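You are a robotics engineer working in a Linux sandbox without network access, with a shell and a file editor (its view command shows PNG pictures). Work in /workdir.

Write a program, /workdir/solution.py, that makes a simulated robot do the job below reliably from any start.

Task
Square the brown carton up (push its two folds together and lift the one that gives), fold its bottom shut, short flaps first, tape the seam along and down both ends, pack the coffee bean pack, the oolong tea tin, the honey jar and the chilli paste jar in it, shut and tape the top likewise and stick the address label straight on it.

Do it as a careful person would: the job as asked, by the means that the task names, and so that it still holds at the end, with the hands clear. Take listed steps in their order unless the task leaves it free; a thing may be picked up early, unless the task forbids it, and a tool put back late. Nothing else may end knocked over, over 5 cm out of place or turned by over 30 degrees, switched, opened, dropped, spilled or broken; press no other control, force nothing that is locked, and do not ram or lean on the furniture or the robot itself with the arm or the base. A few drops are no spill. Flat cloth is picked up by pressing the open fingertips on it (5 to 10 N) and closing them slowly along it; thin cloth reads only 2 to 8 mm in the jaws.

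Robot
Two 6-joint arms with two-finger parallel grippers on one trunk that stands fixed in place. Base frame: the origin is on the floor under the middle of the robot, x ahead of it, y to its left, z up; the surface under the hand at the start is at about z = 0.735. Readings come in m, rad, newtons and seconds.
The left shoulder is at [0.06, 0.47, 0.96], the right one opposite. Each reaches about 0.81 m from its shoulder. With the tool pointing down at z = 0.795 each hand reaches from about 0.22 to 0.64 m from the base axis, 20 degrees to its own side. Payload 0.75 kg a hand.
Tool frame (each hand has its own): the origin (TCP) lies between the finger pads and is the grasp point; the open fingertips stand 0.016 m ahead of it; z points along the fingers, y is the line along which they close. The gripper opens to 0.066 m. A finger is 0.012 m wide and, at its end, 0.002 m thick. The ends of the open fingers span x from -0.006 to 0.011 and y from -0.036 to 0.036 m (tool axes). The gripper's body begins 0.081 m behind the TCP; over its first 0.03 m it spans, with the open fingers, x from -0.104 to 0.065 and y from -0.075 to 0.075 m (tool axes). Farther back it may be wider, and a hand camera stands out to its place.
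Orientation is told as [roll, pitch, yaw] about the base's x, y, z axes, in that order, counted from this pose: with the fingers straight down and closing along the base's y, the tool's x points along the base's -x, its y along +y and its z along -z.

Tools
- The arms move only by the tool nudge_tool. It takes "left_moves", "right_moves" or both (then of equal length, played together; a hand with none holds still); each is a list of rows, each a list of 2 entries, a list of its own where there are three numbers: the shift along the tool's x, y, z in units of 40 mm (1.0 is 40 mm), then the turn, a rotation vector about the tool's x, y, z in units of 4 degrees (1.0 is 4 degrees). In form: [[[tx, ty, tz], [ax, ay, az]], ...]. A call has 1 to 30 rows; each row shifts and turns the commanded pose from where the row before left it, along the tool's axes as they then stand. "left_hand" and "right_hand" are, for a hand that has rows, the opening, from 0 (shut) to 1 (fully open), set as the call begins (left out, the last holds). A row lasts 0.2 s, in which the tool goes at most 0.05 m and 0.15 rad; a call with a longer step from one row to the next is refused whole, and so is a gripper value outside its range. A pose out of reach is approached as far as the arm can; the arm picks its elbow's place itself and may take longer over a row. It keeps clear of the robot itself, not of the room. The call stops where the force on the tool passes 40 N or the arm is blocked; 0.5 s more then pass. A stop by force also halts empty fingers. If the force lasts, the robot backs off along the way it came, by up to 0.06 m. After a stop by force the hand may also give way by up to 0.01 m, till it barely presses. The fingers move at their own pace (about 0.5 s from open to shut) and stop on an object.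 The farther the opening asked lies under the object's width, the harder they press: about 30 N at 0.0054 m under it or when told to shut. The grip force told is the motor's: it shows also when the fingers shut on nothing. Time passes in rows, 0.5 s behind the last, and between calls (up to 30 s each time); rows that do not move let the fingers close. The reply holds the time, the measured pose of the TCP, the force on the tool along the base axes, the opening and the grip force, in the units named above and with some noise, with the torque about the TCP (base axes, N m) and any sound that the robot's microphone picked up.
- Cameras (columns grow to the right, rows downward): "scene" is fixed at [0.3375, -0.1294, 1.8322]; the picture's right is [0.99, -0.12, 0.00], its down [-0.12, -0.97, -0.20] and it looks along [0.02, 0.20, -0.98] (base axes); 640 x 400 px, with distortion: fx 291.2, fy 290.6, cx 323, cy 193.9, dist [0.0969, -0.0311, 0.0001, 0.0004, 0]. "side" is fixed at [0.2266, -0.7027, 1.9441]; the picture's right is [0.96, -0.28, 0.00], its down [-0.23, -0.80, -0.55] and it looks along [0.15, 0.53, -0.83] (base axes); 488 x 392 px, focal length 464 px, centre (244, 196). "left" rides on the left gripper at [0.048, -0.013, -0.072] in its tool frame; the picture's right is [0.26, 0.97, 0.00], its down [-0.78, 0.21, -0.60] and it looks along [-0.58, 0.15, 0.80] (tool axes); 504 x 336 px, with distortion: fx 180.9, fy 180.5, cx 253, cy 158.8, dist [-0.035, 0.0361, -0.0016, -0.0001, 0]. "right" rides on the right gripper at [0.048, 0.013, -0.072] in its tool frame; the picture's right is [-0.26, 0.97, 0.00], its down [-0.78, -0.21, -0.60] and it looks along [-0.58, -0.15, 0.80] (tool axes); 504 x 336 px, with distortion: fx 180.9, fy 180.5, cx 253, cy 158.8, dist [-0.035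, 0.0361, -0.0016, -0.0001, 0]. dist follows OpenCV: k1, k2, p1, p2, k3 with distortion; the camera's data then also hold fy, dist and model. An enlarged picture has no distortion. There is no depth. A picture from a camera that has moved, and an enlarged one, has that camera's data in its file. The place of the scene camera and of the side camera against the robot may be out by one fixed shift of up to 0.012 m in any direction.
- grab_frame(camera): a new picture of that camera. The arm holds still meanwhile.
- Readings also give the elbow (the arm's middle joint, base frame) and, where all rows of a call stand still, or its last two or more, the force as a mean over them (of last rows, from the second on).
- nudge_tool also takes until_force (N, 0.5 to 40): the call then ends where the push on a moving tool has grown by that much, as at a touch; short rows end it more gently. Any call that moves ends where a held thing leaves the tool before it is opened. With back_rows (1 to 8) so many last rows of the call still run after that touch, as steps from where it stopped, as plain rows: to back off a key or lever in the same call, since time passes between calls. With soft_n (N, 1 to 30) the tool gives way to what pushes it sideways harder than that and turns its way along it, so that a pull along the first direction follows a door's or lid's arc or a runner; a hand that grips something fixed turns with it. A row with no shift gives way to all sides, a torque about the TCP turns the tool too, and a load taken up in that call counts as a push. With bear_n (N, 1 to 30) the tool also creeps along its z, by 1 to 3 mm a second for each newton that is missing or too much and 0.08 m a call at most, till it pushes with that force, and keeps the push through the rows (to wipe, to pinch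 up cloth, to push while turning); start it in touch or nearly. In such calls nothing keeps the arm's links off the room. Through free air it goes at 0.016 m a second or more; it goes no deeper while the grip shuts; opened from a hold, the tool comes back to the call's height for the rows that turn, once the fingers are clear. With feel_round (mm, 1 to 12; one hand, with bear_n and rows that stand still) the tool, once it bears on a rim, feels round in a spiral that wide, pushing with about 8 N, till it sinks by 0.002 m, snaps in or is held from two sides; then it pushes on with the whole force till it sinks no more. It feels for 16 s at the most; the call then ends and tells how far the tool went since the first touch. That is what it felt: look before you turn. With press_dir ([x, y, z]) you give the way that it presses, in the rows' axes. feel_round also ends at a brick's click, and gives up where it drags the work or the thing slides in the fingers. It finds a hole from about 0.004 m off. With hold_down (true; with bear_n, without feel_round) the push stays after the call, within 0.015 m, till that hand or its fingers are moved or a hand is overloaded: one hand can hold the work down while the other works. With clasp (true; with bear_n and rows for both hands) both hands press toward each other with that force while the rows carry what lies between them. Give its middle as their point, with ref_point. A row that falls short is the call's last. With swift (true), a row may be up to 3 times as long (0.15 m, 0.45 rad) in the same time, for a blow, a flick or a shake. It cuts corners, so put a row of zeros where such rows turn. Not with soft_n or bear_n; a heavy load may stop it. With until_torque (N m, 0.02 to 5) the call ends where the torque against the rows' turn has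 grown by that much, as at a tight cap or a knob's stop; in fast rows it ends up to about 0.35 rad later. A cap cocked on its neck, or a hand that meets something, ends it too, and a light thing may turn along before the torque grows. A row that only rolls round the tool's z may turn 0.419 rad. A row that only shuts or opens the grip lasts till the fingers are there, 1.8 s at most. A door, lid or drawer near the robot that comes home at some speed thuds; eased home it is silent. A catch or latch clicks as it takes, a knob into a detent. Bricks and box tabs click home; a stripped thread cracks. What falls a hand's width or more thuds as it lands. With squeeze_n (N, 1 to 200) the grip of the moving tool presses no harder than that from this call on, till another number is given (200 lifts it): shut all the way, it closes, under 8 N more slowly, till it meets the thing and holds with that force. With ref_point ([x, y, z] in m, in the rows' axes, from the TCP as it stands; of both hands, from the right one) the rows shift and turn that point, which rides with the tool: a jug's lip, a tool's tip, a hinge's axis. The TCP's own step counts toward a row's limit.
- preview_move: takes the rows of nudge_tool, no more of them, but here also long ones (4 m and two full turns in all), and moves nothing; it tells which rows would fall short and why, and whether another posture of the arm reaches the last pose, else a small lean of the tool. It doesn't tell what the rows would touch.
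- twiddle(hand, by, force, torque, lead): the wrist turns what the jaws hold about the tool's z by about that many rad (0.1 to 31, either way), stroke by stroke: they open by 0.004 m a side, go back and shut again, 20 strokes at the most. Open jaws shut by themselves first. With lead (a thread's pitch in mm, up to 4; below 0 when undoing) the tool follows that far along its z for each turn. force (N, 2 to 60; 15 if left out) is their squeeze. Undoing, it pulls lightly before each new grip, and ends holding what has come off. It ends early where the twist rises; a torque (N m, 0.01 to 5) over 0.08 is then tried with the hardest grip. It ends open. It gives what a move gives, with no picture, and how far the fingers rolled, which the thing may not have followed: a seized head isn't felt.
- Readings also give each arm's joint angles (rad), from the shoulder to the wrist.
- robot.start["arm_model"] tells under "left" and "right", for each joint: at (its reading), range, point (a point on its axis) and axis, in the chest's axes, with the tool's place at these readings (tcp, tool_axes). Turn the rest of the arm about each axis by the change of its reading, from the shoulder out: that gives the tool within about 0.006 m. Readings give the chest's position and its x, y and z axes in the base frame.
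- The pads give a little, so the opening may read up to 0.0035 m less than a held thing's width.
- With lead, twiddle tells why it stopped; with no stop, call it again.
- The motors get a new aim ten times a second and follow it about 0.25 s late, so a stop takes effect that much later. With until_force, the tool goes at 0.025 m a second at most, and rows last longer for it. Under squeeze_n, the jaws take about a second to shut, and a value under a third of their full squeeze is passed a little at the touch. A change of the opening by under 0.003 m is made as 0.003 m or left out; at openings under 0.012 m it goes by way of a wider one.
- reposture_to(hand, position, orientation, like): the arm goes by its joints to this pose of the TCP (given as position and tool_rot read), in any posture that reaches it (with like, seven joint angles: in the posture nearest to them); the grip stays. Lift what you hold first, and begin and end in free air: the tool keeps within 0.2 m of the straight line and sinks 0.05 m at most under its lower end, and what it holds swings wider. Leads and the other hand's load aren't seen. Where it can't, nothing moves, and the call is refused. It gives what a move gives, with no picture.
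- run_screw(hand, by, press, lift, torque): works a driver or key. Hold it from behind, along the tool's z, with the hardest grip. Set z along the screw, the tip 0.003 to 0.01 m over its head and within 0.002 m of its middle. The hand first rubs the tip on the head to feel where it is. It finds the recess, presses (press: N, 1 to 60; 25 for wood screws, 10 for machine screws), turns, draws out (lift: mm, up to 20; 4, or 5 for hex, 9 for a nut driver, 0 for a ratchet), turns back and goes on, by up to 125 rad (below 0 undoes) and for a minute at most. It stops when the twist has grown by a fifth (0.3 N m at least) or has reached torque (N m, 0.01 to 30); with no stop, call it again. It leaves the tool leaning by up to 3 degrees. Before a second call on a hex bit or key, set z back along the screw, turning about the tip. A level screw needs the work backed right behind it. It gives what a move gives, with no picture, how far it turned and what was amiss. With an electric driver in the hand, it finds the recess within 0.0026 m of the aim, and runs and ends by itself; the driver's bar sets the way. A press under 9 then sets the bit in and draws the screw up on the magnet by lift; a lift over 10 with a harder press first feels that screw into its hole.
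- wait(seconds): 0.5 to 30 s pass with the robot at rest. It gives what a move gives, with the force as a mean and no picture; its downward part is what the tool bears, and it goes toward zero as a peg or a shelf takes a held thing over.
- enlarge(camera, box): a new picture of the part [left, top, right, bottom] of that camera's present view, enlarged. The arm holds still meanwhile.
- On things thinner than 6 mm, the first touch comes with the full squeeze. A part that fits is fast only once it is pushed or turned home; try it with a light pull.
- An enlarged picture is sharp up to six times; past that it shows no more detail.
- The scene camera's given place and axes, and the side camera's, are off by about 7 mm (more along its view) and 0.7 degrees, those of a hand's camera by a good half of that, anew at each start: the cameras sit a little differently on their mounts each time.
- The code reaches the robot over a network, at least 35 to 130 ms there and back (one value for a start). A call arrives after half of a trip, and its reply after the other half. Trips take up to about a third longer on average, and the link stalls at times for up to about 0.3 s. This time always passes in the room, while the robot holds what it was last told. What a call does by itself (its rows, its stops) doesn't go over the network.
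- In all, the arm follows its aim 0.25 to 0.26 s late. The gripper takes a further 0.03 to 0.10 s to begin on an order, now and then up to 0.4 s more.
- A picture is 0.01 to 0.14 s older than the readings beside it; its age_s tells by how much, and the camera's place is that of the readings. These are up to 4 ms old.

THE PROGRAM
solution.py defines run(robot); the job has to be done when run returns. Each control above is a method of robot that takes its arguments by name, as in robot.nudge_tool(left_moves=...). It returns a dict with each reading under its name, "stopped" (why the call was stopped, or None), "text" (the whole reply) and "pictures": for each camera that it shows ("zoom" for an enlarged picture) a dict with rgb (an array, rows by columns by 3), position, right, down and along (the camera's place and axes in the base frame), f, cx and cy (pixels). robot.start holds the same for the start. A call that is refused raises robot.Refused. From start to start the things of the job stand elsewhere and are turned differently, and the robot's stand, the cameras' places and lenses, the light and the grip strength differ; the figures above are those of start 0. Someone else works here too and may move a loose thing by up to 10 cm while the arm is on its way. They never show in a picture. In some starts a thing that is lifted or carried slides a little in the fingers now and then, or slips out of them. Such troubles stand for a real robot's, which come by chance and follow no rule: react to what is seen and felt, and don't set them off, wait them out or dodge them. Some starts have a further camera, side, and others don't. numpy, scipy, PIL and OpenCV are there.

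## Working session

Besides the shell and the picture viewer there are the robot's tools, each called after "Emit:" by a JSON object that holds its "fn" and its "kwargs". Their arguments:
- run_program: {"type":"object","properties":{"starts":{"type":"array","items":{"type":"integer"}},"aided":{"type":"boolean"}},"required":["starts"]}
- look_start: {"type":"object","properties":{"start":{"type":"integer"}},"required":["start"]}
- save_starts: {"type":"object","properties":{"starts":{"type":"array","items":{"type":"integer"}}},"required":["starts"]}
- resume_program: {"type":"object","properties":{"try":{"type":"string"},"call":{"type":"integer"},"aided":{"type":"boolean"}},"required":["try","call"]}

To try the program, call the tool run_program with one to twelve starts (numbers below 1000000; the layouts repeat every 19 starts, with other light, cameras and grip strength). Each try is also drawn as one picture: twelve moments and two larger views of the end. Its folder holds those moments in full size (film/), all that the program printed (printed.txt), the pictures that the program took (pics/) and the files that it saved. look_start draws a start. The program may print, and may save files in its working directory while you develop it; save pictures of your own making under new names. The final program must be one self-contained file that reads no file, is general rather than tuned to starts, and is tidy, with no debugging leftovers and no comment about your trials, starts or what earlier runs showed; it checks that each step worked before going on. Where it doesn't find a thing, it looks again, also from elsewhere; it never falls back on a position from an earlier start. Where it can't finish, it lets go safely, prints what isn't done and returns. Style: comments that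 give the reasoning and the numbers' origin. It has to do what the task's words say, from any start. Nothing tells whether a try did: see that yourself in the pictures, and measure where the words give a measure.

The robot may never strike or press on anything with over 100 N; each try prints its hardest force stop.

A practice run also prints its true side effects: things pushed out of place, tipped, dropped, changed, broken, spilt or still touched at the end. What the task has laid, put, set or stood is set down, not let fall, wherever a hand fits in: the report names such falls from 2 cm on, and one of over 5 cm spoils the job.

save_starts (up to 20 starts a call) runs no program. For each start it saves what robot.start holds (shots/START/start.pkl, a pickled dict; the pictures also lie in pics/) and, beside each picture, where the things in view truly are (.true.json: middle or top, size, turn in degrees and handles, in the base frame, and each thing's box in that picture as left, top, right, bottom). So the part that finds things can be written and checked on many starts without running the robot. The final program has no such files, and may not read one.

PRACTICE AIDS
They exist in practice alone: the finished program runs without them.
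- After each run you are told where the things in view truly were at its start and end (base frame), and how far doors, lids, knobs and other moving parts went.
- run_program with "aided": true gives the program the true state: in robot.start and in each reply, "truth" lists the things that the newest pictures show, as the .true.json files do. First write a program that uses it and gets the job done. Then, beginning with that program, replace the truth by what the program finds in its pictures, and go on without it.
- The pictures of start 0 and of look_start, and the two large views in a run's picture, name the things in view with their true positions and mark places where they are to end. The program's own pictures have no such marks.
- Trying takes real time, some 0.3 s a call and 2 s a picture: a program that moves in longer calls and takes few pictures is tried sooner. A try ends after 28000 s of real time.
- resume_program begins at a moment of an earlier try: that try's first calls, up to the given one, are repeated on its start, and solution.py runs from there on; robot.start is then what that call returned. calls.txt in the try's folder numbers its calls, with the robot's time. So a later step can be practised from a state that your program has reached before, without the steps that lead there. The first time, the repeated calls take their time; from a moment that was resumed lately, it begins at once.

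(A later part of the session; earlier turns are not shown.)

```bash
cd /workdir && cat src/c5_eyes.py; cat x/devtools.py | head -150
```

```text
FOUND = 0.52        # the finders score 0.64 to 1 on their thing, and under 0.45 by chance


class Eyes:
    """Finds the things, keeps their last poses and enters them into the room."""

    FINDERS = {"carton": find_flat, "gun": find_gun, "label": find_label,
               **{name: partial(find_good, name=name) for name in GOODS}}
    # What the hands keep clear of: the gun's roll, handle, nose and bracket; the feeder and the label; each of the goods.
    BOXES = {"gun": [(0 * Z, vec(0.054, 0.054, GUN_HALF), 0.054), (vec(-0.125, -0.026, 0), vec(0.065, 0.01, 0.02)),
                     (vec(0.085, -0.045, 0), vec(0.033, 0.028, GUN_HALF), 0.02), (vec(-0.05, -0.005, -0.026), vec(0.022, 0.027, 0.003))],
             "label": [(vec(0.026, 0, -0.0375), vec(0.059, 0.06, 0.0375)), (0 * Z, LABEL)],
             **{name: [(Z * size[2] / 2, vec(*size[:3]) / 2, size[0] / 2 * (size[0] == size[1]))] for name, size in GOODS.items()}}

    def __init__(self, rig):
        self.rig, self.room, self.cameras = rig, rig.room, Cameras(rig)
        self.at, self.wood, self.corner = {}, None, None
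        self.carton, self.others = Carton(BASE), []     # the carton as it should be, and as it may be if a step has gone wrong
        self.quality, self.edges = 0.0, None    # how well its edges showed at the last look, and that picture's edges
        self.unsure = []                        # the things that the survey did not show clearly

    def expect(self, **changes):
        """Notes what a step should have made of the carton."""
        self.others = [self.carton] + self.others[:1]
        self.enter_carton(self.carton._replace(**changes))

    def expect_lying(self, fold, skew):
        """The same for a carton that has been opened, which may have sprung back by any angle."""
        self.expect(**lying_at(fold, skew))
        self.others = [self.carton._replace(**lying_at(fold, other)) for other in (0, 20, 40, 58, 72, 86) if abs(other - skew) > 8]

    def enter_carton(self, carton):
        self.carton, self.room.things["carton"] = carton, carton.boxes()

    def enter(self, name, pose):
        if name == "carton":
            self.enter_carton(flat_carton(pose))
        else:
            self.at[name] = pose
            self.room.put(name, pose, *self.BOXES[name])

    def take_stock(self):
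        """Finds all things. Returns the plan of the table and, for its pixels, the heights of the level faces."""
        views = self.cameras.survey()
        table = Plan(views, vec(0.52, 0.12, TABLE), (0.36, 0.8))
        self.wood = wood_tints(Plan(views, vec(0.48, 0.1, TABLE), (0.17, 0.5)))
        self.corner = find_corner(table, self.wood)
        # The end of a wooden wall abuts on the table's left side, from 0.29 m behind that corner.
        self.room.put("wall", (self.corner, np.eye(3)), (vec(0.48, 0.25, 0.5), vec(0.2, 0.255, 1)))
        self.unsure = []
        for name, finder in self.FINDERS.items():
            # Gun and label are sought where the right hand reaches, the goods where the left does; all before the leaflet.
            y = {"carton": 0.1, "gun": -0.25, "label": -0.25}.get(name, min(0.45, self.corner[1] - 0.2))
            score, pose = finder(views, self.wood, vec(self.corner[0] + 0.19, y), (0.2, 0.45 if name == "carton" else 0.32))
            P('   STOCK', name, round(score, 2), pose[0], round(heading(pose[1][:, 0]) / DEG, 1))  # DEV
            if score < FOUND:
                self.unsure.append(name)
            self.enter(name, pose)
        tray = self.enter_tray(views)
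        foot = find_leaflet(table, self.wood)
        if foot:
            self.room.put("leaflet", (foot[0], foot[1] @ rot_y(27 * DEG)), (vec(0.02, 0, 0.15), vec(0.02, 0.22, 0.15)))

        def hidden(*names):
            return grown(table.cover(self.room.corners(*names)), 4)

        seen, flat = Colours(table.rgb, self.wood), self.carton.flat()
        wood = grown(grown((np.abs(seen.yellow) < 0.15) & (np.abs(seen.warm) < 0.2) & (seen.light > -0.7) & table.shown, 10), -10)
        heights = np.where(wood & ~hidden("tray", "leaflet", *self.FINDERS) & (table.grid[..., 0] > self.corner[0] + 0.005), TABLE, np.nan)
        # The flat carton's upper side rises from 7 mm at its left fold to 12 mm over the 0.15 m of its narrow wall.
        rise = np.clip((FLAT[1] - (table.grid - flat[0]) @ flat[1][:, 1]) / 0.15, 0, 1)
        for face, covered, z in (([placed(flat, block(0, FLAT))], hidden("gun", *GOODS), TABLE + 0.007 + 0.0052 * rise),
                                 ([placed(tray, block(0, vec(0.078, 0.078, 0)))], hidden(*GOODS), TRAY_FLOOR),
                                 ([placed(self.at["label"], block(0, LABEL))], hidden(), LABEL_HEIGHT)):
            heights = np.where(grown(table.cover(face), -3) & ~covered, z, heights)
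        return table, heights

    def enter_tray(self, views):
        middle = np.mean([self.at[name][0] for name in GOODS], axis=0)
        tray = find_tray(views, self.wood, middle, self.room.corners(*GOODS))
        self.room.put("tray", tray, (0 * Z, TRAY, 0.015))
        return tray

    def scene(self, centre, radius):
        """An enlarged picture of the scene camera, with the arms masked out."""
        view = self.cameras.zoom(centre, radius)
        if view is None:
            raise Trouble("something has got out of the scene camera's view")
        view.hidden = view.behind(np.concatenate([self.rig.arm_balls(hand) for hand in HANDS]))
        return view

    def close_up(self, hand):
        """A hand camera's picture, with its own fingers and the other arm masked out."""
        view, q = self.cameras.from_hand(hand)
        tool, half = self.rig.arms[hand].tool(q), self.rig.width(hand) / 2
        finger = np.r_[block(vec(0, half + 0.002, TIP), vec(0.007, 0.003, 0)), block(vec(0, half + 0.012, -0.04), vec(0.02, 0.013, 0))]
        view.hidden = view.cover([placed(tool, finger * vec(1, side, 1)) for side in (1, -1)]) | view.behind(self.rig.arm_balls(other_hand(hand)))
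        return view

    def hides(self, balls, name):
        """The share of a thing that balls hide from the scene camera."""
        view = self.cameras.whole()
        thing = view.cover(self.room.corners(name))
        return (thing & view.behind(balls)).sum() / max(thing.sum(), 1)

    def view_of(self, name, wide):
        """A picture of the scene camera round a thing; if wide, as far as someone may have moved it."""
        if name == "carton":
            return self.scene(place(self.carton.top, -Z * 0.04), 0.36 if wide else 0.25)
        view = self.scene(self.at[name][0], (0.28 if name == "gun" else 0.2) if wide else 0.17)
        view.hidden |= view.cover(self.room.corners("carton"))
        return view

    def find(self, name, view, wide, wood=None):
        """Looks for a thing in a picture, near its last place or widely round it. Enters it if it is there."""
        wood = wood or self.wood
        if name == "carton":
            return self.find_carton(view, wide, wood)
        near = self.at[name][0]
        reach = (0.24 if name == "gun" else 0.17) if wide else 0.08
        score, pose = self.FINDERS[name]([view], wood, near, (reach + 0.1 * (name == "gun"),) * 2)
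        self.told(name, view, score, pose, wide)  # DEV
        if score > FOUND:
            self.enter(name, pose)
        return score > FOUND

    def find_carton(self, view, wide, wood):
        """Fits the carton as it should be, which is slightly preferred, and as it may be after a step that went wrong.

        A wide search covers the 10 cm by which someone may have moved it, with a margin."""
        tracker, fits = Tracker(view, wood), []
        for guess in [self.carton] + self.others:
            flaps = 0 if guess.lies() or guess.upper[0] == 90 else 60 if wide else 36
            fits.append(tracker.fit(guess, *((132, 45) if wide else (36, 12)), (-8, 0, 8) if guess.lies() else (0,), flaps))
        quality, carton = max(fits, key=lambda fit: fit[0] + 0.015 * (fit is fits[0]))
        if carton.skew > 83:
            score, flat = find_flat([view], wood, carton.lid()[0][0], (0.3, 0.35))
            carton, quality = flat_carton(flat), max(quality, 0.2) * (score > 0.8)
        self.told("carton", view, quality, carton, wide, [round(fit[0], 2) for fit in fits])  # DEV
        if quality < 0.17 + 0.02 * wide or carton.lid()[0][0][0] < self.corner[0]:
            return False
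        self.others, self.quality, self.edges = [], tracker.quality(carton), tracker
        self.enter_carton(carton)
        self.review(tracker)
        return True

    def in_place(self, name, edges, least=0.07, within=0.006):
        """Whether a picture shows the outline of a small thing that near to where it should be."""
        lines = placed(self.at[name], outline(name))
        tried = np.array(list(product(np.arange(-5, 6) * 0.003, repeat=2)))
        evidence, shift = edges.best(lambda numbers: lines + vec(*numbers, 0), tried, vec(0.002, 0.002))
        self.seen = name, round(evidence, 2), np.round(shift * 1000)  # DEV
        return evidence > least and norm(shift) < within

    def taped_to(self):
        """For six stretches of the seam, from right to left: whether the last look showed both edges of tape there."""
        lines = np.array([[[[np.linspace(vec(x * side, y, CARD), vec(x * side, y + 0.035, CARD), 8)]
                            for x in TAPE_HALF + np.arange(-5, 6) / 1000] for side in (1, -1)] for y in np.arange(-3, 3) * 0.035])
        evidence = self.edges.along(self.edges.fine, placed(self.carton.top, lines)).max(-1).mean(-1)
        P('   TAPE', np.round(evidence, 2))  # DEV
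        return evidence > 0.14      # 0.22 to 0.35 with tape, under 0.1 on bare card

    def label_turn(self, expected):
        """By how much the label that the last look showed on the carton is turned from a pose; None if none showed.

        Only its part on the bare flap counts: glare can make the tape as white as it is."""
        plan = Plan([self.edges.view], expected[0], (0.1, 0.1))
        bare = plan.shown & ~plan.cover([placed(self.carton.top, block(Z * CARD, vec(TAPE_HALF + 0.006, LONG, 0)))])
        white = paper(plan, self.wood) * bare
        area, pose = polished(expected, lambda p: total(white, plan.cover([placed(p, block(0, LABEL))])), (0.004, 0.004, 0.1))
        P('   LABEL', round(area), np.round((pose[0] - expected[0]) * 1000), round(wrap(heading(pose[1][:, 0]) - heading(expected[1][:, 0])) / DEG, 1))  # DEV
        return wrap(heading(pose[1][:, 0]) - heading(expected[1][:, 0])) if area > 1000 else None       # of 4400 square mm

    def review(self, edges):
        """Finds those of the carton's neighbours anew that a picture of it does not show in their places."""
        view, found = edges.view, []
        hidden = view.hidden | view.cover(self.room.corners("carton"))
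        for name in [name for name in self.at if name in self.room.things]:
            pixels = view.pixels(placed(self.at[name], outline(name)))
            if view.shows(pixels).all() and not sampled(hidden, pixels).any() and not self.in_place(name, edges):
                P('   REVIEW', *self.seen)  # DEV
                found.append(self.find(name, self.view_of(name, True), True) and name in GOODS)
        if sum(found) > 1 and all(name in self.room.things for name in GOODS):
            self.enter_tray([self.scene(self.at["honey jar"][0], 0.25)])

    def moved(self, name, hand):
        """Whether a thing is no longer where it was, now that the hand has come up to it and hides part of it."""
        if name != "carton":
            view = self.close_up(hand)
            out = not self.in_place(name, Edges(view))  # DEV
            self.told_moved(name, view, out, *self.seen[1:])  # DEV
            return not self.in_place(name, Edges(view))
        view = self.view_of(name, False)
        quality, carton = Tracker(view, self.wood).fit(self.carton, 32, 6)
        distance, angle = apart(carton.lid()[0], self.carton.lid()[0])
        self.told_moved(name, view, quality < 0.55 * self.quality or distance > 0.008 or angle > 4 * DEG, round(quality, 2), round(self.quality, 2), round(distance * 1000), round(angle / DEG, 1))  # DEV
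        # The hands hide some of its edges, so the limits are four times the 2 mm and 1 degree of a fit in full view.
        return quality < 0.55 * self.quality or distance > 0.008 or angle > 4 * DEG

    def gun_in_hand(self):
        """The tool's pose in the frame of the gun, which droops, slides and wobbles between the fingers; None if it does not show."""
        view, q = self.cameras.from_hand("right")
        tool, edges = self.rig.arms["right"].tool(q), Edges(view)

        def grasp(numbers):
            droop, along, up, *wobble = numbers
            return GUN_GRASP[0] + vec(along, 0, up), rot_y(-droop) @ GUN_GRASP[1] @ rot(vec(wobble[0], 0, wobble[1]))

        # First where it mostly sits (degrees, mm, mm), then as far as it can slide without falling.
        for droops, alongs, ups in ((range(0, 60, 3), range(-15, 9, 3), range(-6, 12, 3)), (range(-12, 60, 4), range(-60, 12, 4), range(-8, 28, 4))):
            tried = np.array(list(product(droops, alongs, ups, [0], [0]))) * vec(DEG, 0.001, 0.001, 0, 0)
            evidence, numbers = edges.best(lambda numbers: placed(compose(tool, invert(grasp(numbers))), GUN_RIMS),
                                           tried, vec(2 * DEG, 0.002, 0.002, 2 * DEG, 2 * DEG))
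            self.told_gun(view, evidence, numbers, grasp(numbers))  # DEV
            if evidence > 0.21:     # it scores 0.24 to 0.39 where it is, and up to 0.19 elsewhere
                return grasp(numbers)
        return None
# appended after the sources in dev builds
import resource,pickle,json,os,time,sys,glob,copy,traceback
np.set_printoptions(precision=4,suppress=True,linewidth=190)
_LOG=None
QUIET=[True]
DRY=bool(os.environ.get('DRY'))
def P(*a):
    global _LOG
    if _LOG is None: _LOG=open('log.txt','a')
    print(*a,file=_LOG,flush=True)
def log_move(rig,hands,tag=None):
    r=rig.reading
    if not DRY and not r['stopped'] and 'out of reach' not in r['text']:
        with open('moves.pkl','ab') as f:
            for h in hands: a=rig.arms[h]; pickle.dump((h,a.command,rig.joints(h),a.goal,a.way,rig.force(h),vec(*r[h+'_ft_torque']),len(a.load),rig.robot.n,rig.width(h)),f)
    extra=[l for l in r['text'].split('\n') if not l.startswith(('time','left_','right_','chest','left joints','right joints','stops so far')) and l]
    if tag: extra.append(tag)
    if QUIET[0] and not extra: return
    if extra and all(e.startswith('heard') for e in extra) and QUIET[0]: P(f'   #{rig.robot.n}',*extra); return
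    for h in hands:
        (p,R),(gp,gR)=rig.pose(h),rig.goal(h)
        P(f"#{rig.robot.n} t={r['time']} {h[0]} {np.round(gp,3)} e{np.round((p-gp)*1000).astype(int)} r{np.round(rotvec(R@gR.T)/DEG,1)} F{rig.force(h)} w{r[h+'_width']} {r[h+'_finger_force']} q{np.round(rig.joints(h),2)}")
    if extra: P('   !!',[f.name for f in traceback.extract_stack()[:-1] if f.name in Job.__dict__ or f.name in('travel','swing','settle')][-3:],extra)
_M=[1]
def log_choice(what,best): _M[0]=best[0]; P('   CHOICE',what,round(best[0],2),best[1] and np.round(best[1][0],3) if isinstance(best[1] and best[1][0],float) else str(best[1] and (tuple(np.round(best[1][0][1:],3)) if isinstance(best[1][0],Opening) else best[1][0])).replace('np.float64',''))
FRAME=[0,0,0]
def mine(t):
    t=dict(t); R=rot_z(FRAME[0]*DEG); f=lambda p:[round(float(v),4) for v in R@vec(*p)+vec(FRAME[1],FRAME[2],0)]
    for k in('centre','pivot','top'):
        if k in t: t[k]=f(t[k])
    if 'handles' in t: t['handles']=[f(p) for p in t['handles']]
    if 'yaw' in t: t['yaw']=round(t['yaw']+FRAME[0],1)
    return t
class Counted:
    def __init__(s,robot,n=0): s._r=robot; s.n=n; s.start=robot.start; s.Refused=robot.Refused; s.truth={}; s._t(robot.start)
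    def _t(s,r):
        if r.get('truth'): s.truth={t['name'].replace('brown carton ',''):mine(t) for t in r['truth']}
    def __getattr__(s,k):
        f=getattr(s._r,k)
        def g(**kw):
            r=f(**kw); s.n+=1; s._t(r); return r
        return g
def truths(start):
    tr={}
    for f in glob.glob(f'/workdir/shots/{start%19}/pics/*.true.json')+glob.glob(f'/workdir/shots/{start%19+19}/pics/*.true.json'):
        d=json.load(open(f))
        for t in (d if isinstance(d,list) else d.get('things',d)): tr[t['name']]=t
    return {n:mine(t) for n,t in tr.items()}
def true_pose(T,name):
    "pose in my conventions of gun, label, flat carton, goods"
    t=T.get({'gun':'red tape gun','label':'address label','carton':'brown carton'}.get(name,name))
    if not t: return None
    c=vec(*t['centre']); R=rot_z((t['yaw']+(90 if name in('label','carton') else 0))*DEG)
    if name=='gun': return c-R@vec(-.036,-.0095,0),R
    if name=='carton': return vec(*(c+R@vec(0,-.075,0))[:2],TABLE+FLAT[2]),R
    return (c,R) if name=='label' else (c-Z*GOODS[name][2]/2,R)
def true_carton(T,guess):
    "the true carton in the frame nearest to the guess, and which flaps were listed"
    th=next((T[n]['now'] if n!='back wall' else 180-T[n]['now'] for n in('left wall','right wall','back wall') if n in T),90-guess.skew)*DEG
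    up=vec(np.cos(th),0,np.sin(th))*WIDE
    loc={'brown carton':-up,'back wall':up,'left wall':-X*LONG,'right wall':X*LONG}
    for e,s in(('bottom',-1),('top',1)):
        for n,p in(('front',Y*s*.051-up),('back',Y*s*.051+up),('left',vec(-LONG,s*.046,0)),('right',vec(LONG,s*.046,0))): loc[f'{n} {e} flap']=p
    names=[n for n in loc if n in T]
    A=np.array([loc[n] for n in names]);B=np.array([T[n]['pivot' if 'flap' in n else 'centre'] for n in names])
    if len(A)<3 or np.linalg.svd(A-A.mean(0))[1][1]<.02: return None,None
    R=Rotation.align_vectors(B-B.mean(0),A-A.mean(0))[0].as_matrix(); c=B.mean(0)-R@A.mean(0)
    axes=min((np.c_[np.cross(R[:,0]*a,R[:,1]*b),R[:,0]*a,R[:,1]*b] for a in(1,-1) for b in(1,-1)),key=lambda m:norm(rotvec(m.T@guess.top[1])))
    d=axes.T@R@up; ang=[list(guess.upper),list(guess.lower)]; known=np.zeros((2,4),bool)
    for n in names:
        if 'flap' in n:
            p=axes.T@R@loc[n]; e=int(p[2]<0); i=(0 if p[0]>0 else 1) if n[0] in 'fb' else (2 if p[1]>0 else 3); ang[e][i]=round(T[n]['now'],1); known[e,i]=True
    return Carton((c+axes[:,2]*HALF_HIGH,axes),np.arctan2(-d[1]*np.sign(d[0]),abs(d[0]))/DEG,tuple(ang[0]),tuple(ang[1])),known
def show(c):
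    z=c.top[1][:,2]
    return f"{np.round(c.top[0],3)} yaw {heading(c.top[1][:,1])/DEG-90:.1f} tilt {np.arccos(np.clip(z[2],-1,1))/DEG:.0f} skew {c.skew:.0f} up {np.round(c.upper).astype(int)} low {np.round(c.lower).astype(int)}"
def gunpose(rig,grasp,hand='right'):
    "grasp (tool in gun frame) refitted from the truth"
    g=rig.robot.truth.get('red tape gun')
    if not g: P('   (no gun truth)'); return grasp
    tool=rig.pose(hand)
    def mk(x): return grasp[0]+vec(x[0],0,x[1]),rot_y(x[2])@grasp[1]@rot(vec(x[3],0,x[4]))
    def res(x):
        G=compose(tool,invert(mk(x)))
        return np.r_[place(G,vec(-.036,-.0095,0))-g['centre'],place(G,vec(-.128,-.026,0))-g['handles'][0],x[:2]*.2,x[3:]*.01]
    f=least_squares(res,np.zeros(5)); out=mk(f.x); z=out[1][:,2]
    P('   GUN phi',round(np.arctan2(z[0],-z[2])/DEG,1),'at',out[0],'wobble',np.round(f.x[3:]/DEG,1),'res',np.round(f.fun[:6]*1000),'w',rig.width(hand))
    return out
def pack_view(v):
    v=copy.copy(v); v.hidden=np.packbits(v.hidden>0); v.rgb=cv2.imencode('.jpg',v.rgb,[cv2.IMWRITE_JPEG_QUALITY,96,cv2.IMWRITE_JPEG_SAMPLING_FACTOR,cv2.IMWRITE_JPEG_SAMPLING_FACTOR_444])[1]; return v
def records(path):
    out=[]
    with open(path+'/rec.pkl','rb') as f:
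        while True:
            try: out.append(pickle.load(f))
            except EOFError: return out
def unpack(r):
    v=copy.copy(r['view']); v.rgb=cv2.imdecode(v.rgb,1); n=v.rgb.shape[:2]
    v.hidden=np.unpackbits(v.hidden)[:n[0]*n[1]].reshape(n) if hasattr(v,'hidden') else np.zeros(n,np.uint8); return v
class Recording:
    "mix-in: notes, records and checkpoints"
    step=''
    def record(s,kind,name,view,**more):
        rig=s.rig; T=rig.robot.truth; true,known=true_carton(T,s.carton) if T else (None,None)
        r=dict(kind=kind,name=name,step=s.step,n=rig.robot.n,view=pack_view(view),T=T,guess=s.carton,true=true,known=known,at=dict(s.at),wood=s.wood,
               tools={h:rig.pose(h) for h in HANDS},q={h:rig.joints(h)+rig.arms[h].offset for h in HANDS},w={h:rig.width(h) for h in HANDS},load=len(rig.arms['right'].load),**more)
        with open('rec.pkl','ab') as f: pickle.dump(r,f)
        return r
    def carton_view(s): return s.cameras.zoom(place(s.carton.top,-Z*.04),.24)
    def note(s,tag,skew=None):
        if DRY: return
        rig=s.rig; r=s.record('note',tag,s.carton_view()); t=f"   > #{rig.robot.n} {tag}: "+(show(r['true']) if r['true'] else '?')
        if tag.startswith('label') and 'address label' in r['T']: l=r['T']['address label']; t+=f" label {l['centre']} {l['yaw']} {l['tilt']} {l['foot_top_z']}"
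        if s.step in [n.split()[0] for n in GOODS]: t+=str([(l['centre'],l['yaw'],l['tilt']) for n,l in r['T'].items() if n.startswith(s.step)])
        P(t,*[np.round(rig.miss(h)*1000).astype(int) for h in HANDS],[rig.width(h) for h in HANDS])
        if skew is not None and r['true'] and abs(r['true'].skew-skew)>15: raise Trouble('DEV: not opened')
    def stage(s,name):
        if DRY: return
        job=s.job; rb=s.rig.robot; s.rig.robot=None; ed,s.edges=s.edges,None
        pickle.dump((job,rb.n,list(FRAME)),open(f'ck_{name}.pkl','wb')); s.rig.robot=rb; s.edges=ed; P('CK',name,rb.n,'t',s.rig.reading['time'],'MB',resource.getrusage(0).ru_maxrss//1024,'cpu',round(time.process_time()))
def cerr(c,r):
    true=r['true']
    if not true: return 'no truth'
    mid=lambda c:place(c.top,-Z*HALF_HIGH)
    e=np.r_[(mid(c)-mid(true))[:2]*1000,wrap(heading(c.top[1][:,1])-heading(true.top[1][:,1]))/DEG,c.skew-true.skew,np.where(r['known'][0],np.subtract(c.upper,true.upper),0)]
    return ('!! ' if (np.abs(e[:6])>[4,4,2,5,10,10]).any() else '')+'err '+str(np.round(e).astype(int))+(' low '+str(np.round(true.lower).astype(int)) if max(np.abs(np.subtract(true.lower,c.lower)))>8 else '')+(' TILT' if true.top[1][:,2]@c.top[1][:,2]<.997 else '')
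class DevEyes(Recording,Eyes):
    "the real eyes, with the truth beside them in the log"
    def told(s,name,view,score,pose,wide,more=''):
        r=s.record('look',name,view,found=pose,others=list(s.others),score=score,wide=wide)
        if name=='carton': P(f'   CARTON #{r["n"]}','WIDE'*wide,more,show(pose),cerr(pose,r)); return
        t=true_pose(r['T'],name); err=t and np.round(np.r_[(pose[0]-t[0])[:2]*1000,wrap(heading(pose[1][:,0])-heading(t[1][:,0]),np.pi)/DEG*(name in('gun','label','coffee bean pack'))],1)
        P('   SEEN','WIDE'*wide,name,round(score,2),np.round(pose[0],3),round(heading(pose[1][:,0])/DEG),'moved',np.round((pose[0]-s.at[name][0])*1000),'err',err,'!!'*bool(t and norm(err[:2])>4))
    def told_moved(s,name,view,out,*more):
        s.record('moved' if name=='carton' else 'hand',name,view,more=more); P('   !! MOVED' if out else '   LOOK still',name,*more)
    def told_gun(s,view,evidence,numbers,grasp):
        r=s.record('gun','gun',view,found=grasp); t=r['T'].get('red tape gun'); G=compose(s.rig.pose('right'),invert(grasp))
        P('   GUN %.2f phi %.0f'%(evidence,numbers[0]/DEG),np.round(numbers[1:3]*1000),np.round(numbers[3:]/DEG),t and np.round(np.r_[G[1].T@(place(G,vec(-.036,-.0095,0))-t['centre']),G[1].T@(place(G,vec(-.128,-.026,0))-t['handles'][0])]*1000).astype(int))
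class DryEyes(Recording,Eyes):
    def view_of(s,*a): pass
    def expect(s,**c):
        Eyes.expect(s,**c); k=float(os.environ.get('NOISE',0)); who=sys._getframe(1).f_code.co_name
        if k and who not in('hold','fold_long','strip','expect_lying') or k and c.get('upper')==(48,48,60,60) or k and who=='expect_lying' and c['skew']==3:
            k*=.3 if who=='push' else 2 if s.carton.lies() else 1
            s.enter_carton(s.carton.changed(np.r_[np.random.uniform(-1,1,3)*[10,10,6]*k,np.zeros(5)]))
    def find(s,name,*a): return name!='label' or 'label' in s.room.things
    def moved(s,*a): return False
    def taped_to(s): return np.ones(6,bool)
    def label_turn(s,e): return 0.
    def in_place(s,*a): return True
```

```bash
cd /workdir && ls runs/107_start81 && cat runs/107_start81/log.txt | cut -c1-200 | tail -20; cat runs/107_start81/printed.txt | tail; tail -3 runs/107_start81/calls.txt | cut -c1-250; grep -h "^CK" runs/107_start82/log.txt | cut -c1-100 | awk 'NR<4||NR%6==0'; sed -n 150,260p x/devtools.py; cat e1.py e2.py
```

```text
calls.txt
film
film.png
log.txt
moves.pkl
pics
printed.txt
solution.py
   CHOICE park 1.0 0.8
   CHOICE park 1.0 0.8
   STOCK carton 1.0 [ 0.4035 -0.0045  0.74  ] -11.4
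   STOCK gun 0.96 [ 0.5138 -0.2634  0.764 ] 1.4
   STOCK label 0.94 [ 0.4468 -0.4159  0.81  ] 0.1
   STOCK coffee bean pack 0.81 [0.448 0.441 0.74 ] 0.0
   STOCK oolong tea tin 0.74 [0.538 0.441 0.74 ] 0.0
   STOCK honey jar 0.91 [0.447 0.349 0.74 ] 0.0
   STOCK chilli paste jar 0.82 [0.539 0.35  0.74 ] 0.0
   CHOICE park 1.0 0.8
   CHOICE park 1.0 0.8
96 182.9 s wait
97 182.9 s grab_frame
98 186.1 s nudge_tool
CK ready 109 t 183.2 MB 433 cpu 36
CK square 199 t 381.2 MB 433 cpu 57
CK up1 233 t 441.1 MB 433 cpu 61
CK long1 294 t 539.8 MB 433 cpu 64
CK up2 492 t 867.9 MB 433 cpu 78
CK chilli 600 t 1065.3 MB 433 cpu 89
CK tape2b 828 t 1448.9 MB 433 cpu 106
    def in_place(s,*a): return True
    def gun_in_hand(s): return GUN_GRASP[0],rot_y(-float(os.environ.get('PHI',27))*DEG)@GUN_GRASP[1]
def fit_frame(eyes):
    eyes.rig.robot.grab_frame(camera='scene'); T=eyes.rig.robot.truth
    pairs=[(true_pose(T,n)[0][:2],p[0][:2]) for n,p in [*eyes.at.items(),('carton',eyes.carton.flat())] if true_pose(T,n)]; a,b=map(np.array,zip(*pairs))
    f=least_squares(lambda x:(a@rot_z(x[0]*DEG)[:2,:2].T+x[1:]-b).ravel()*1000,np.zeros(3),loss='soft_l1'); FRAME[:]=f.x; P('FRAME',f.x,'res',np.round(f.fun))
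def mixed(number,rig,eyes):
    "dry layouts >= 19: arrangement number%19 on the stand of layout number//19-1"
    if number<19: return
    d=(pickle.load(open(f'/workdir/x/lay/{(number//19-1)%19}.pkl','rb'))[1]['label'][0]-eyes.at['label'][0])*(X+Y)
    for n in eyes.at: eyes.at[n]=shifted(eyes.at[n],d)
    eyes.corner=eyes.corner+d
    for n,bs in rig.room.things.items():
        if n not in('table','platform','mast'): rig.room.things[n]=[(shifted(p,d),h,r) for p,h,r in bs]
def new_job(robot,kind=DevEyes,cache=True):
    if DRY:
        rig=Rig(Counted(robot)); eyes=DryEyes(rig); job=eyes.job=Job(rig,eyes); rig.check_hold=lambda:None
        rig.room.things,eyes.at,eyes.corner,eyes.carton=pickle.load(open(f'/workdir/x/lay/{robot.number%19}.pkl','rb')); mixed(robot.number,rig,eyes); eyes.enter('carton',eyes.at.pop('carton')); job.gun_home=eyes.at['gun']; job.park(*HANDS); return job
    rig=Rig(Counted(robot)); eyes=kind(rig); job=eyes.job=Job(rig,eyes); c=eyes.cameras
    f='/workdir/x/cache/%s.pkl'%'_'.join('%.4f'%v for v in c.given.pose[0])
    if cache and os.path.exists(f):
        c.scene_error,c.mount_error,arms=pickle.load(open(f,'rb'))
        for h in HANDS: rig.arms[h].offset,rig.arms[h].base=arms[h]
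        rig.room.put("all", BASE, (vec(0.6, 0, 0.78), vec(0.6, 1, 0.05)), (vec(0.8, 0, 0.87), vec(0.17, 0.8, 0.17)),(vec(0.8, 0.8, 1), vec(0.31, 0.29, 1)))
        job.park(*HANDS); rig.room.remove('all'); eyes.take_stock(); job.gun_home=eyes.at['gun']
    else:
        job.get_ready()
        out=(c.scene_error,c.mount_error,{h:(rig.arms[h].offset,rig.arms[h].base) for h in HANDS})
        try: pickle.dump(out,open(f,'wb'))
        except OSError: pickle.dump(out,open('cache_'+os.path.basename(f),'wb'))
    if robot.start.get('truth'): fit_frame(eyes)
    eyes.stage('ready'); return job
def resume(robot,run,name,kind=None):
    job,n,FRAME[:]=pickle.load(open(f'/workdir/runs/{run}/ck_{name}.pkl','rb'))
    job.rig.robot=Counted(robot,n); Fake.rig=job.rig; job.looked=None
    if kind: job.eyes.__class__=kind
    job.again=False
    for a in job.rig.arms.values(): a.way_in=[a.goal]
    return job
def go(job,first=None,last=None):
    names='ready square up1 carry1 short1 long1 tape1a turn1 tape1b gun1 lay up2 carry2 splay coffee oolong honey chilli unsplay short2 long2 tape2a turn2 tape2b gun2 back label smooth'.split()
    steps=[(n,*s[1:]) for n,s in zip(names,job.steps(),strict=True)]
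    for name,*step in steps[names.index(first) if first else 1:names.index(last)+1 if last else None]:
        job.eyes.step=name; P('STEP',name)
        try: job.attempt(name,*step)
        except Exception as e:
            if not isinstance(e,Trouble): P(traceback.format_exc()); DRY and traceback.print_exc()
            P('TROUBLE',name,e); job.eyes.note('trouble')
            if DRY: print('TROUBLE',name,e)
            return False
        job.eyes.stage(name)
    job.park(*HANDS); job.eyes.note('end'); P('DONE'); return True
class Fake:
    "kinematic stand-in for dry runs of experiments"
    Refused=type('Refused',(Exception,),{})
    def __init__(s,start):
        s.number=start; s.start=pickle.load(open(f'/workdir/shots/{start%19}/start.pkl','rb')); s.start.pop('truth',0)
        s.r=dict(s.start); s.r['text']=''; s.r['stopped']=None; s.rows=0
    def _go(s,**kw):
        for h in HANDS:
            s.r[h+'_joint angles']=np.insert(Fake.rig.arms[h].goal,2,0); s.r[h+'_position']=forward(h,Fake.rig.arms[h].goal)[0]
            if h+'_hand' in kw: s.r[h+'_width']=kw[h+'_hand']*MAX_OPENING
        s.rows+=max(len(kw.get('left_moves',[])),len(kw.get('right_moves',[])))+3; s.r['time']=s.rows*.2
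        return dict(s.r)
    nudge_tool=reposture_to=wait=_go
_init=Rig.__init__
def _init2(s,*a): _init(s,*a); Fake.rig=s
Rig.__init__=_init2
_track=Arm.track
def _track2(s,poses,start):
    out=_track(s,poses,start)
    if out is None and sys._getframe(1).f_code.co_name=='move':
        for i,p in enumerate(poses):
            q=s.solve(p,start)
            if q is None or slack(q)<.04 or np.abs(q-start).max()>.7: P('TRACK FAIL',s.hand,i,len(poses),p[0],'z',p[1][:,2],'q',q,'from',start); break
            start=q
    return out
Arm.track=_track2
_choose=Rig.choose
def explain(s,options,routes_of,what,skip,opening):
    best=None; reach={}
    for o in options:
        routes=routes_of(o); sk=tuple(skip)+tuple(routes); ms={h:s.merit(h,r,sk,opening) for h,r in routes.items()}; m=min(v[0] for v in ms.values())
        m-=.01*sum(not postures(h,p) for h,r in routes.items() for p in r)
        if best is None or m>best[0]: best=m,o,routes,ms,sk
    m,o,routes,ms,sk=best; out=f'WHY {what} {m:.2f} {o[1:] if isinstance(o,Opening) else o}'.replace('np.float64','')
    for hand,(mm,tr) in ms.items():
        if tr is None: out+=f' | {hand} no track '+str([round(max(map(slack,postures(hand,p)),default=-9),2) for p in routes[hand]])
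        elif mm<1:
            B=np.array([s.arms[hand].balls(q,s.width(hand) if opening is None else opening) for q in tr]); g={n:s.room.gaps(B,[k for k in s.room.things if k!=n]) for n in s.room.things if n not in sk}
            k=int(np.argmin([slack(q) for q in tr]))
            out+=f' | {hand} slack {slack(tr[k]):.2f} @{k}/{len(tr)} '+(str(np.round(tr[k],1)) if slack(tr[k])<.2 else '')+' '.join(f'{n[:6]} {v.min()*1000:.0f}@{v.min(1).argmin()} b{v.min(0).argmin()}' for n,v in g.items() if v.min()<.012)
    P(out)
    if DRY: print(out)
def _choose2(s,options,routes_of,what,skip=(),opening=None):
    try: out=_choose(s,options,routes_of,what,skip,opening)
    except Trouble:
        explain(s,options,routes_of,what,skip,opening)
        raise
    if os.environ.get('WHY') and os.environ['WHY'] in what and _M[0]<.6: explain(s,[out[0]],routes_of,what,skip,opening)
    return out
Rig.choose=_choose2
def run(robot):
    job=new_job(robot); go(job,None,os.environ.get('LAST'))
def run(robot):
    job=resume(robot,'102_start51','square'); rig=job.rig; eyes=job.eyes; rig.reading=robot.start
    sys.path.insert(0,'/workdir/x'); from t5 import moves
    M=moves('102_start51')
    i=min(range(len(M)-1),key=lambda i:np.abs(M[i][2]-rig.joints('left')).sum()+np.abs(M[i+1][2]-rig.joints('right')).sum()+1e-5*i if M[i][0]=='left' else 99)
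    for m in M[i:i+2]: a=rig.arms[m[0]]; a.command,a.goal,a.way=m[1],m[3],m[4]
    eyes.carton=Carton((vec(.32,.096,.912),np.eye(3)))
    QUIET[0]=False
    P(robot.start['text'])
    eyes.note('back')
    for m in M[i+2:i+5]:
        rig.move({m[0]:rig.arms[m[0]].tool(m[3])}); eyes.note('aside')
```

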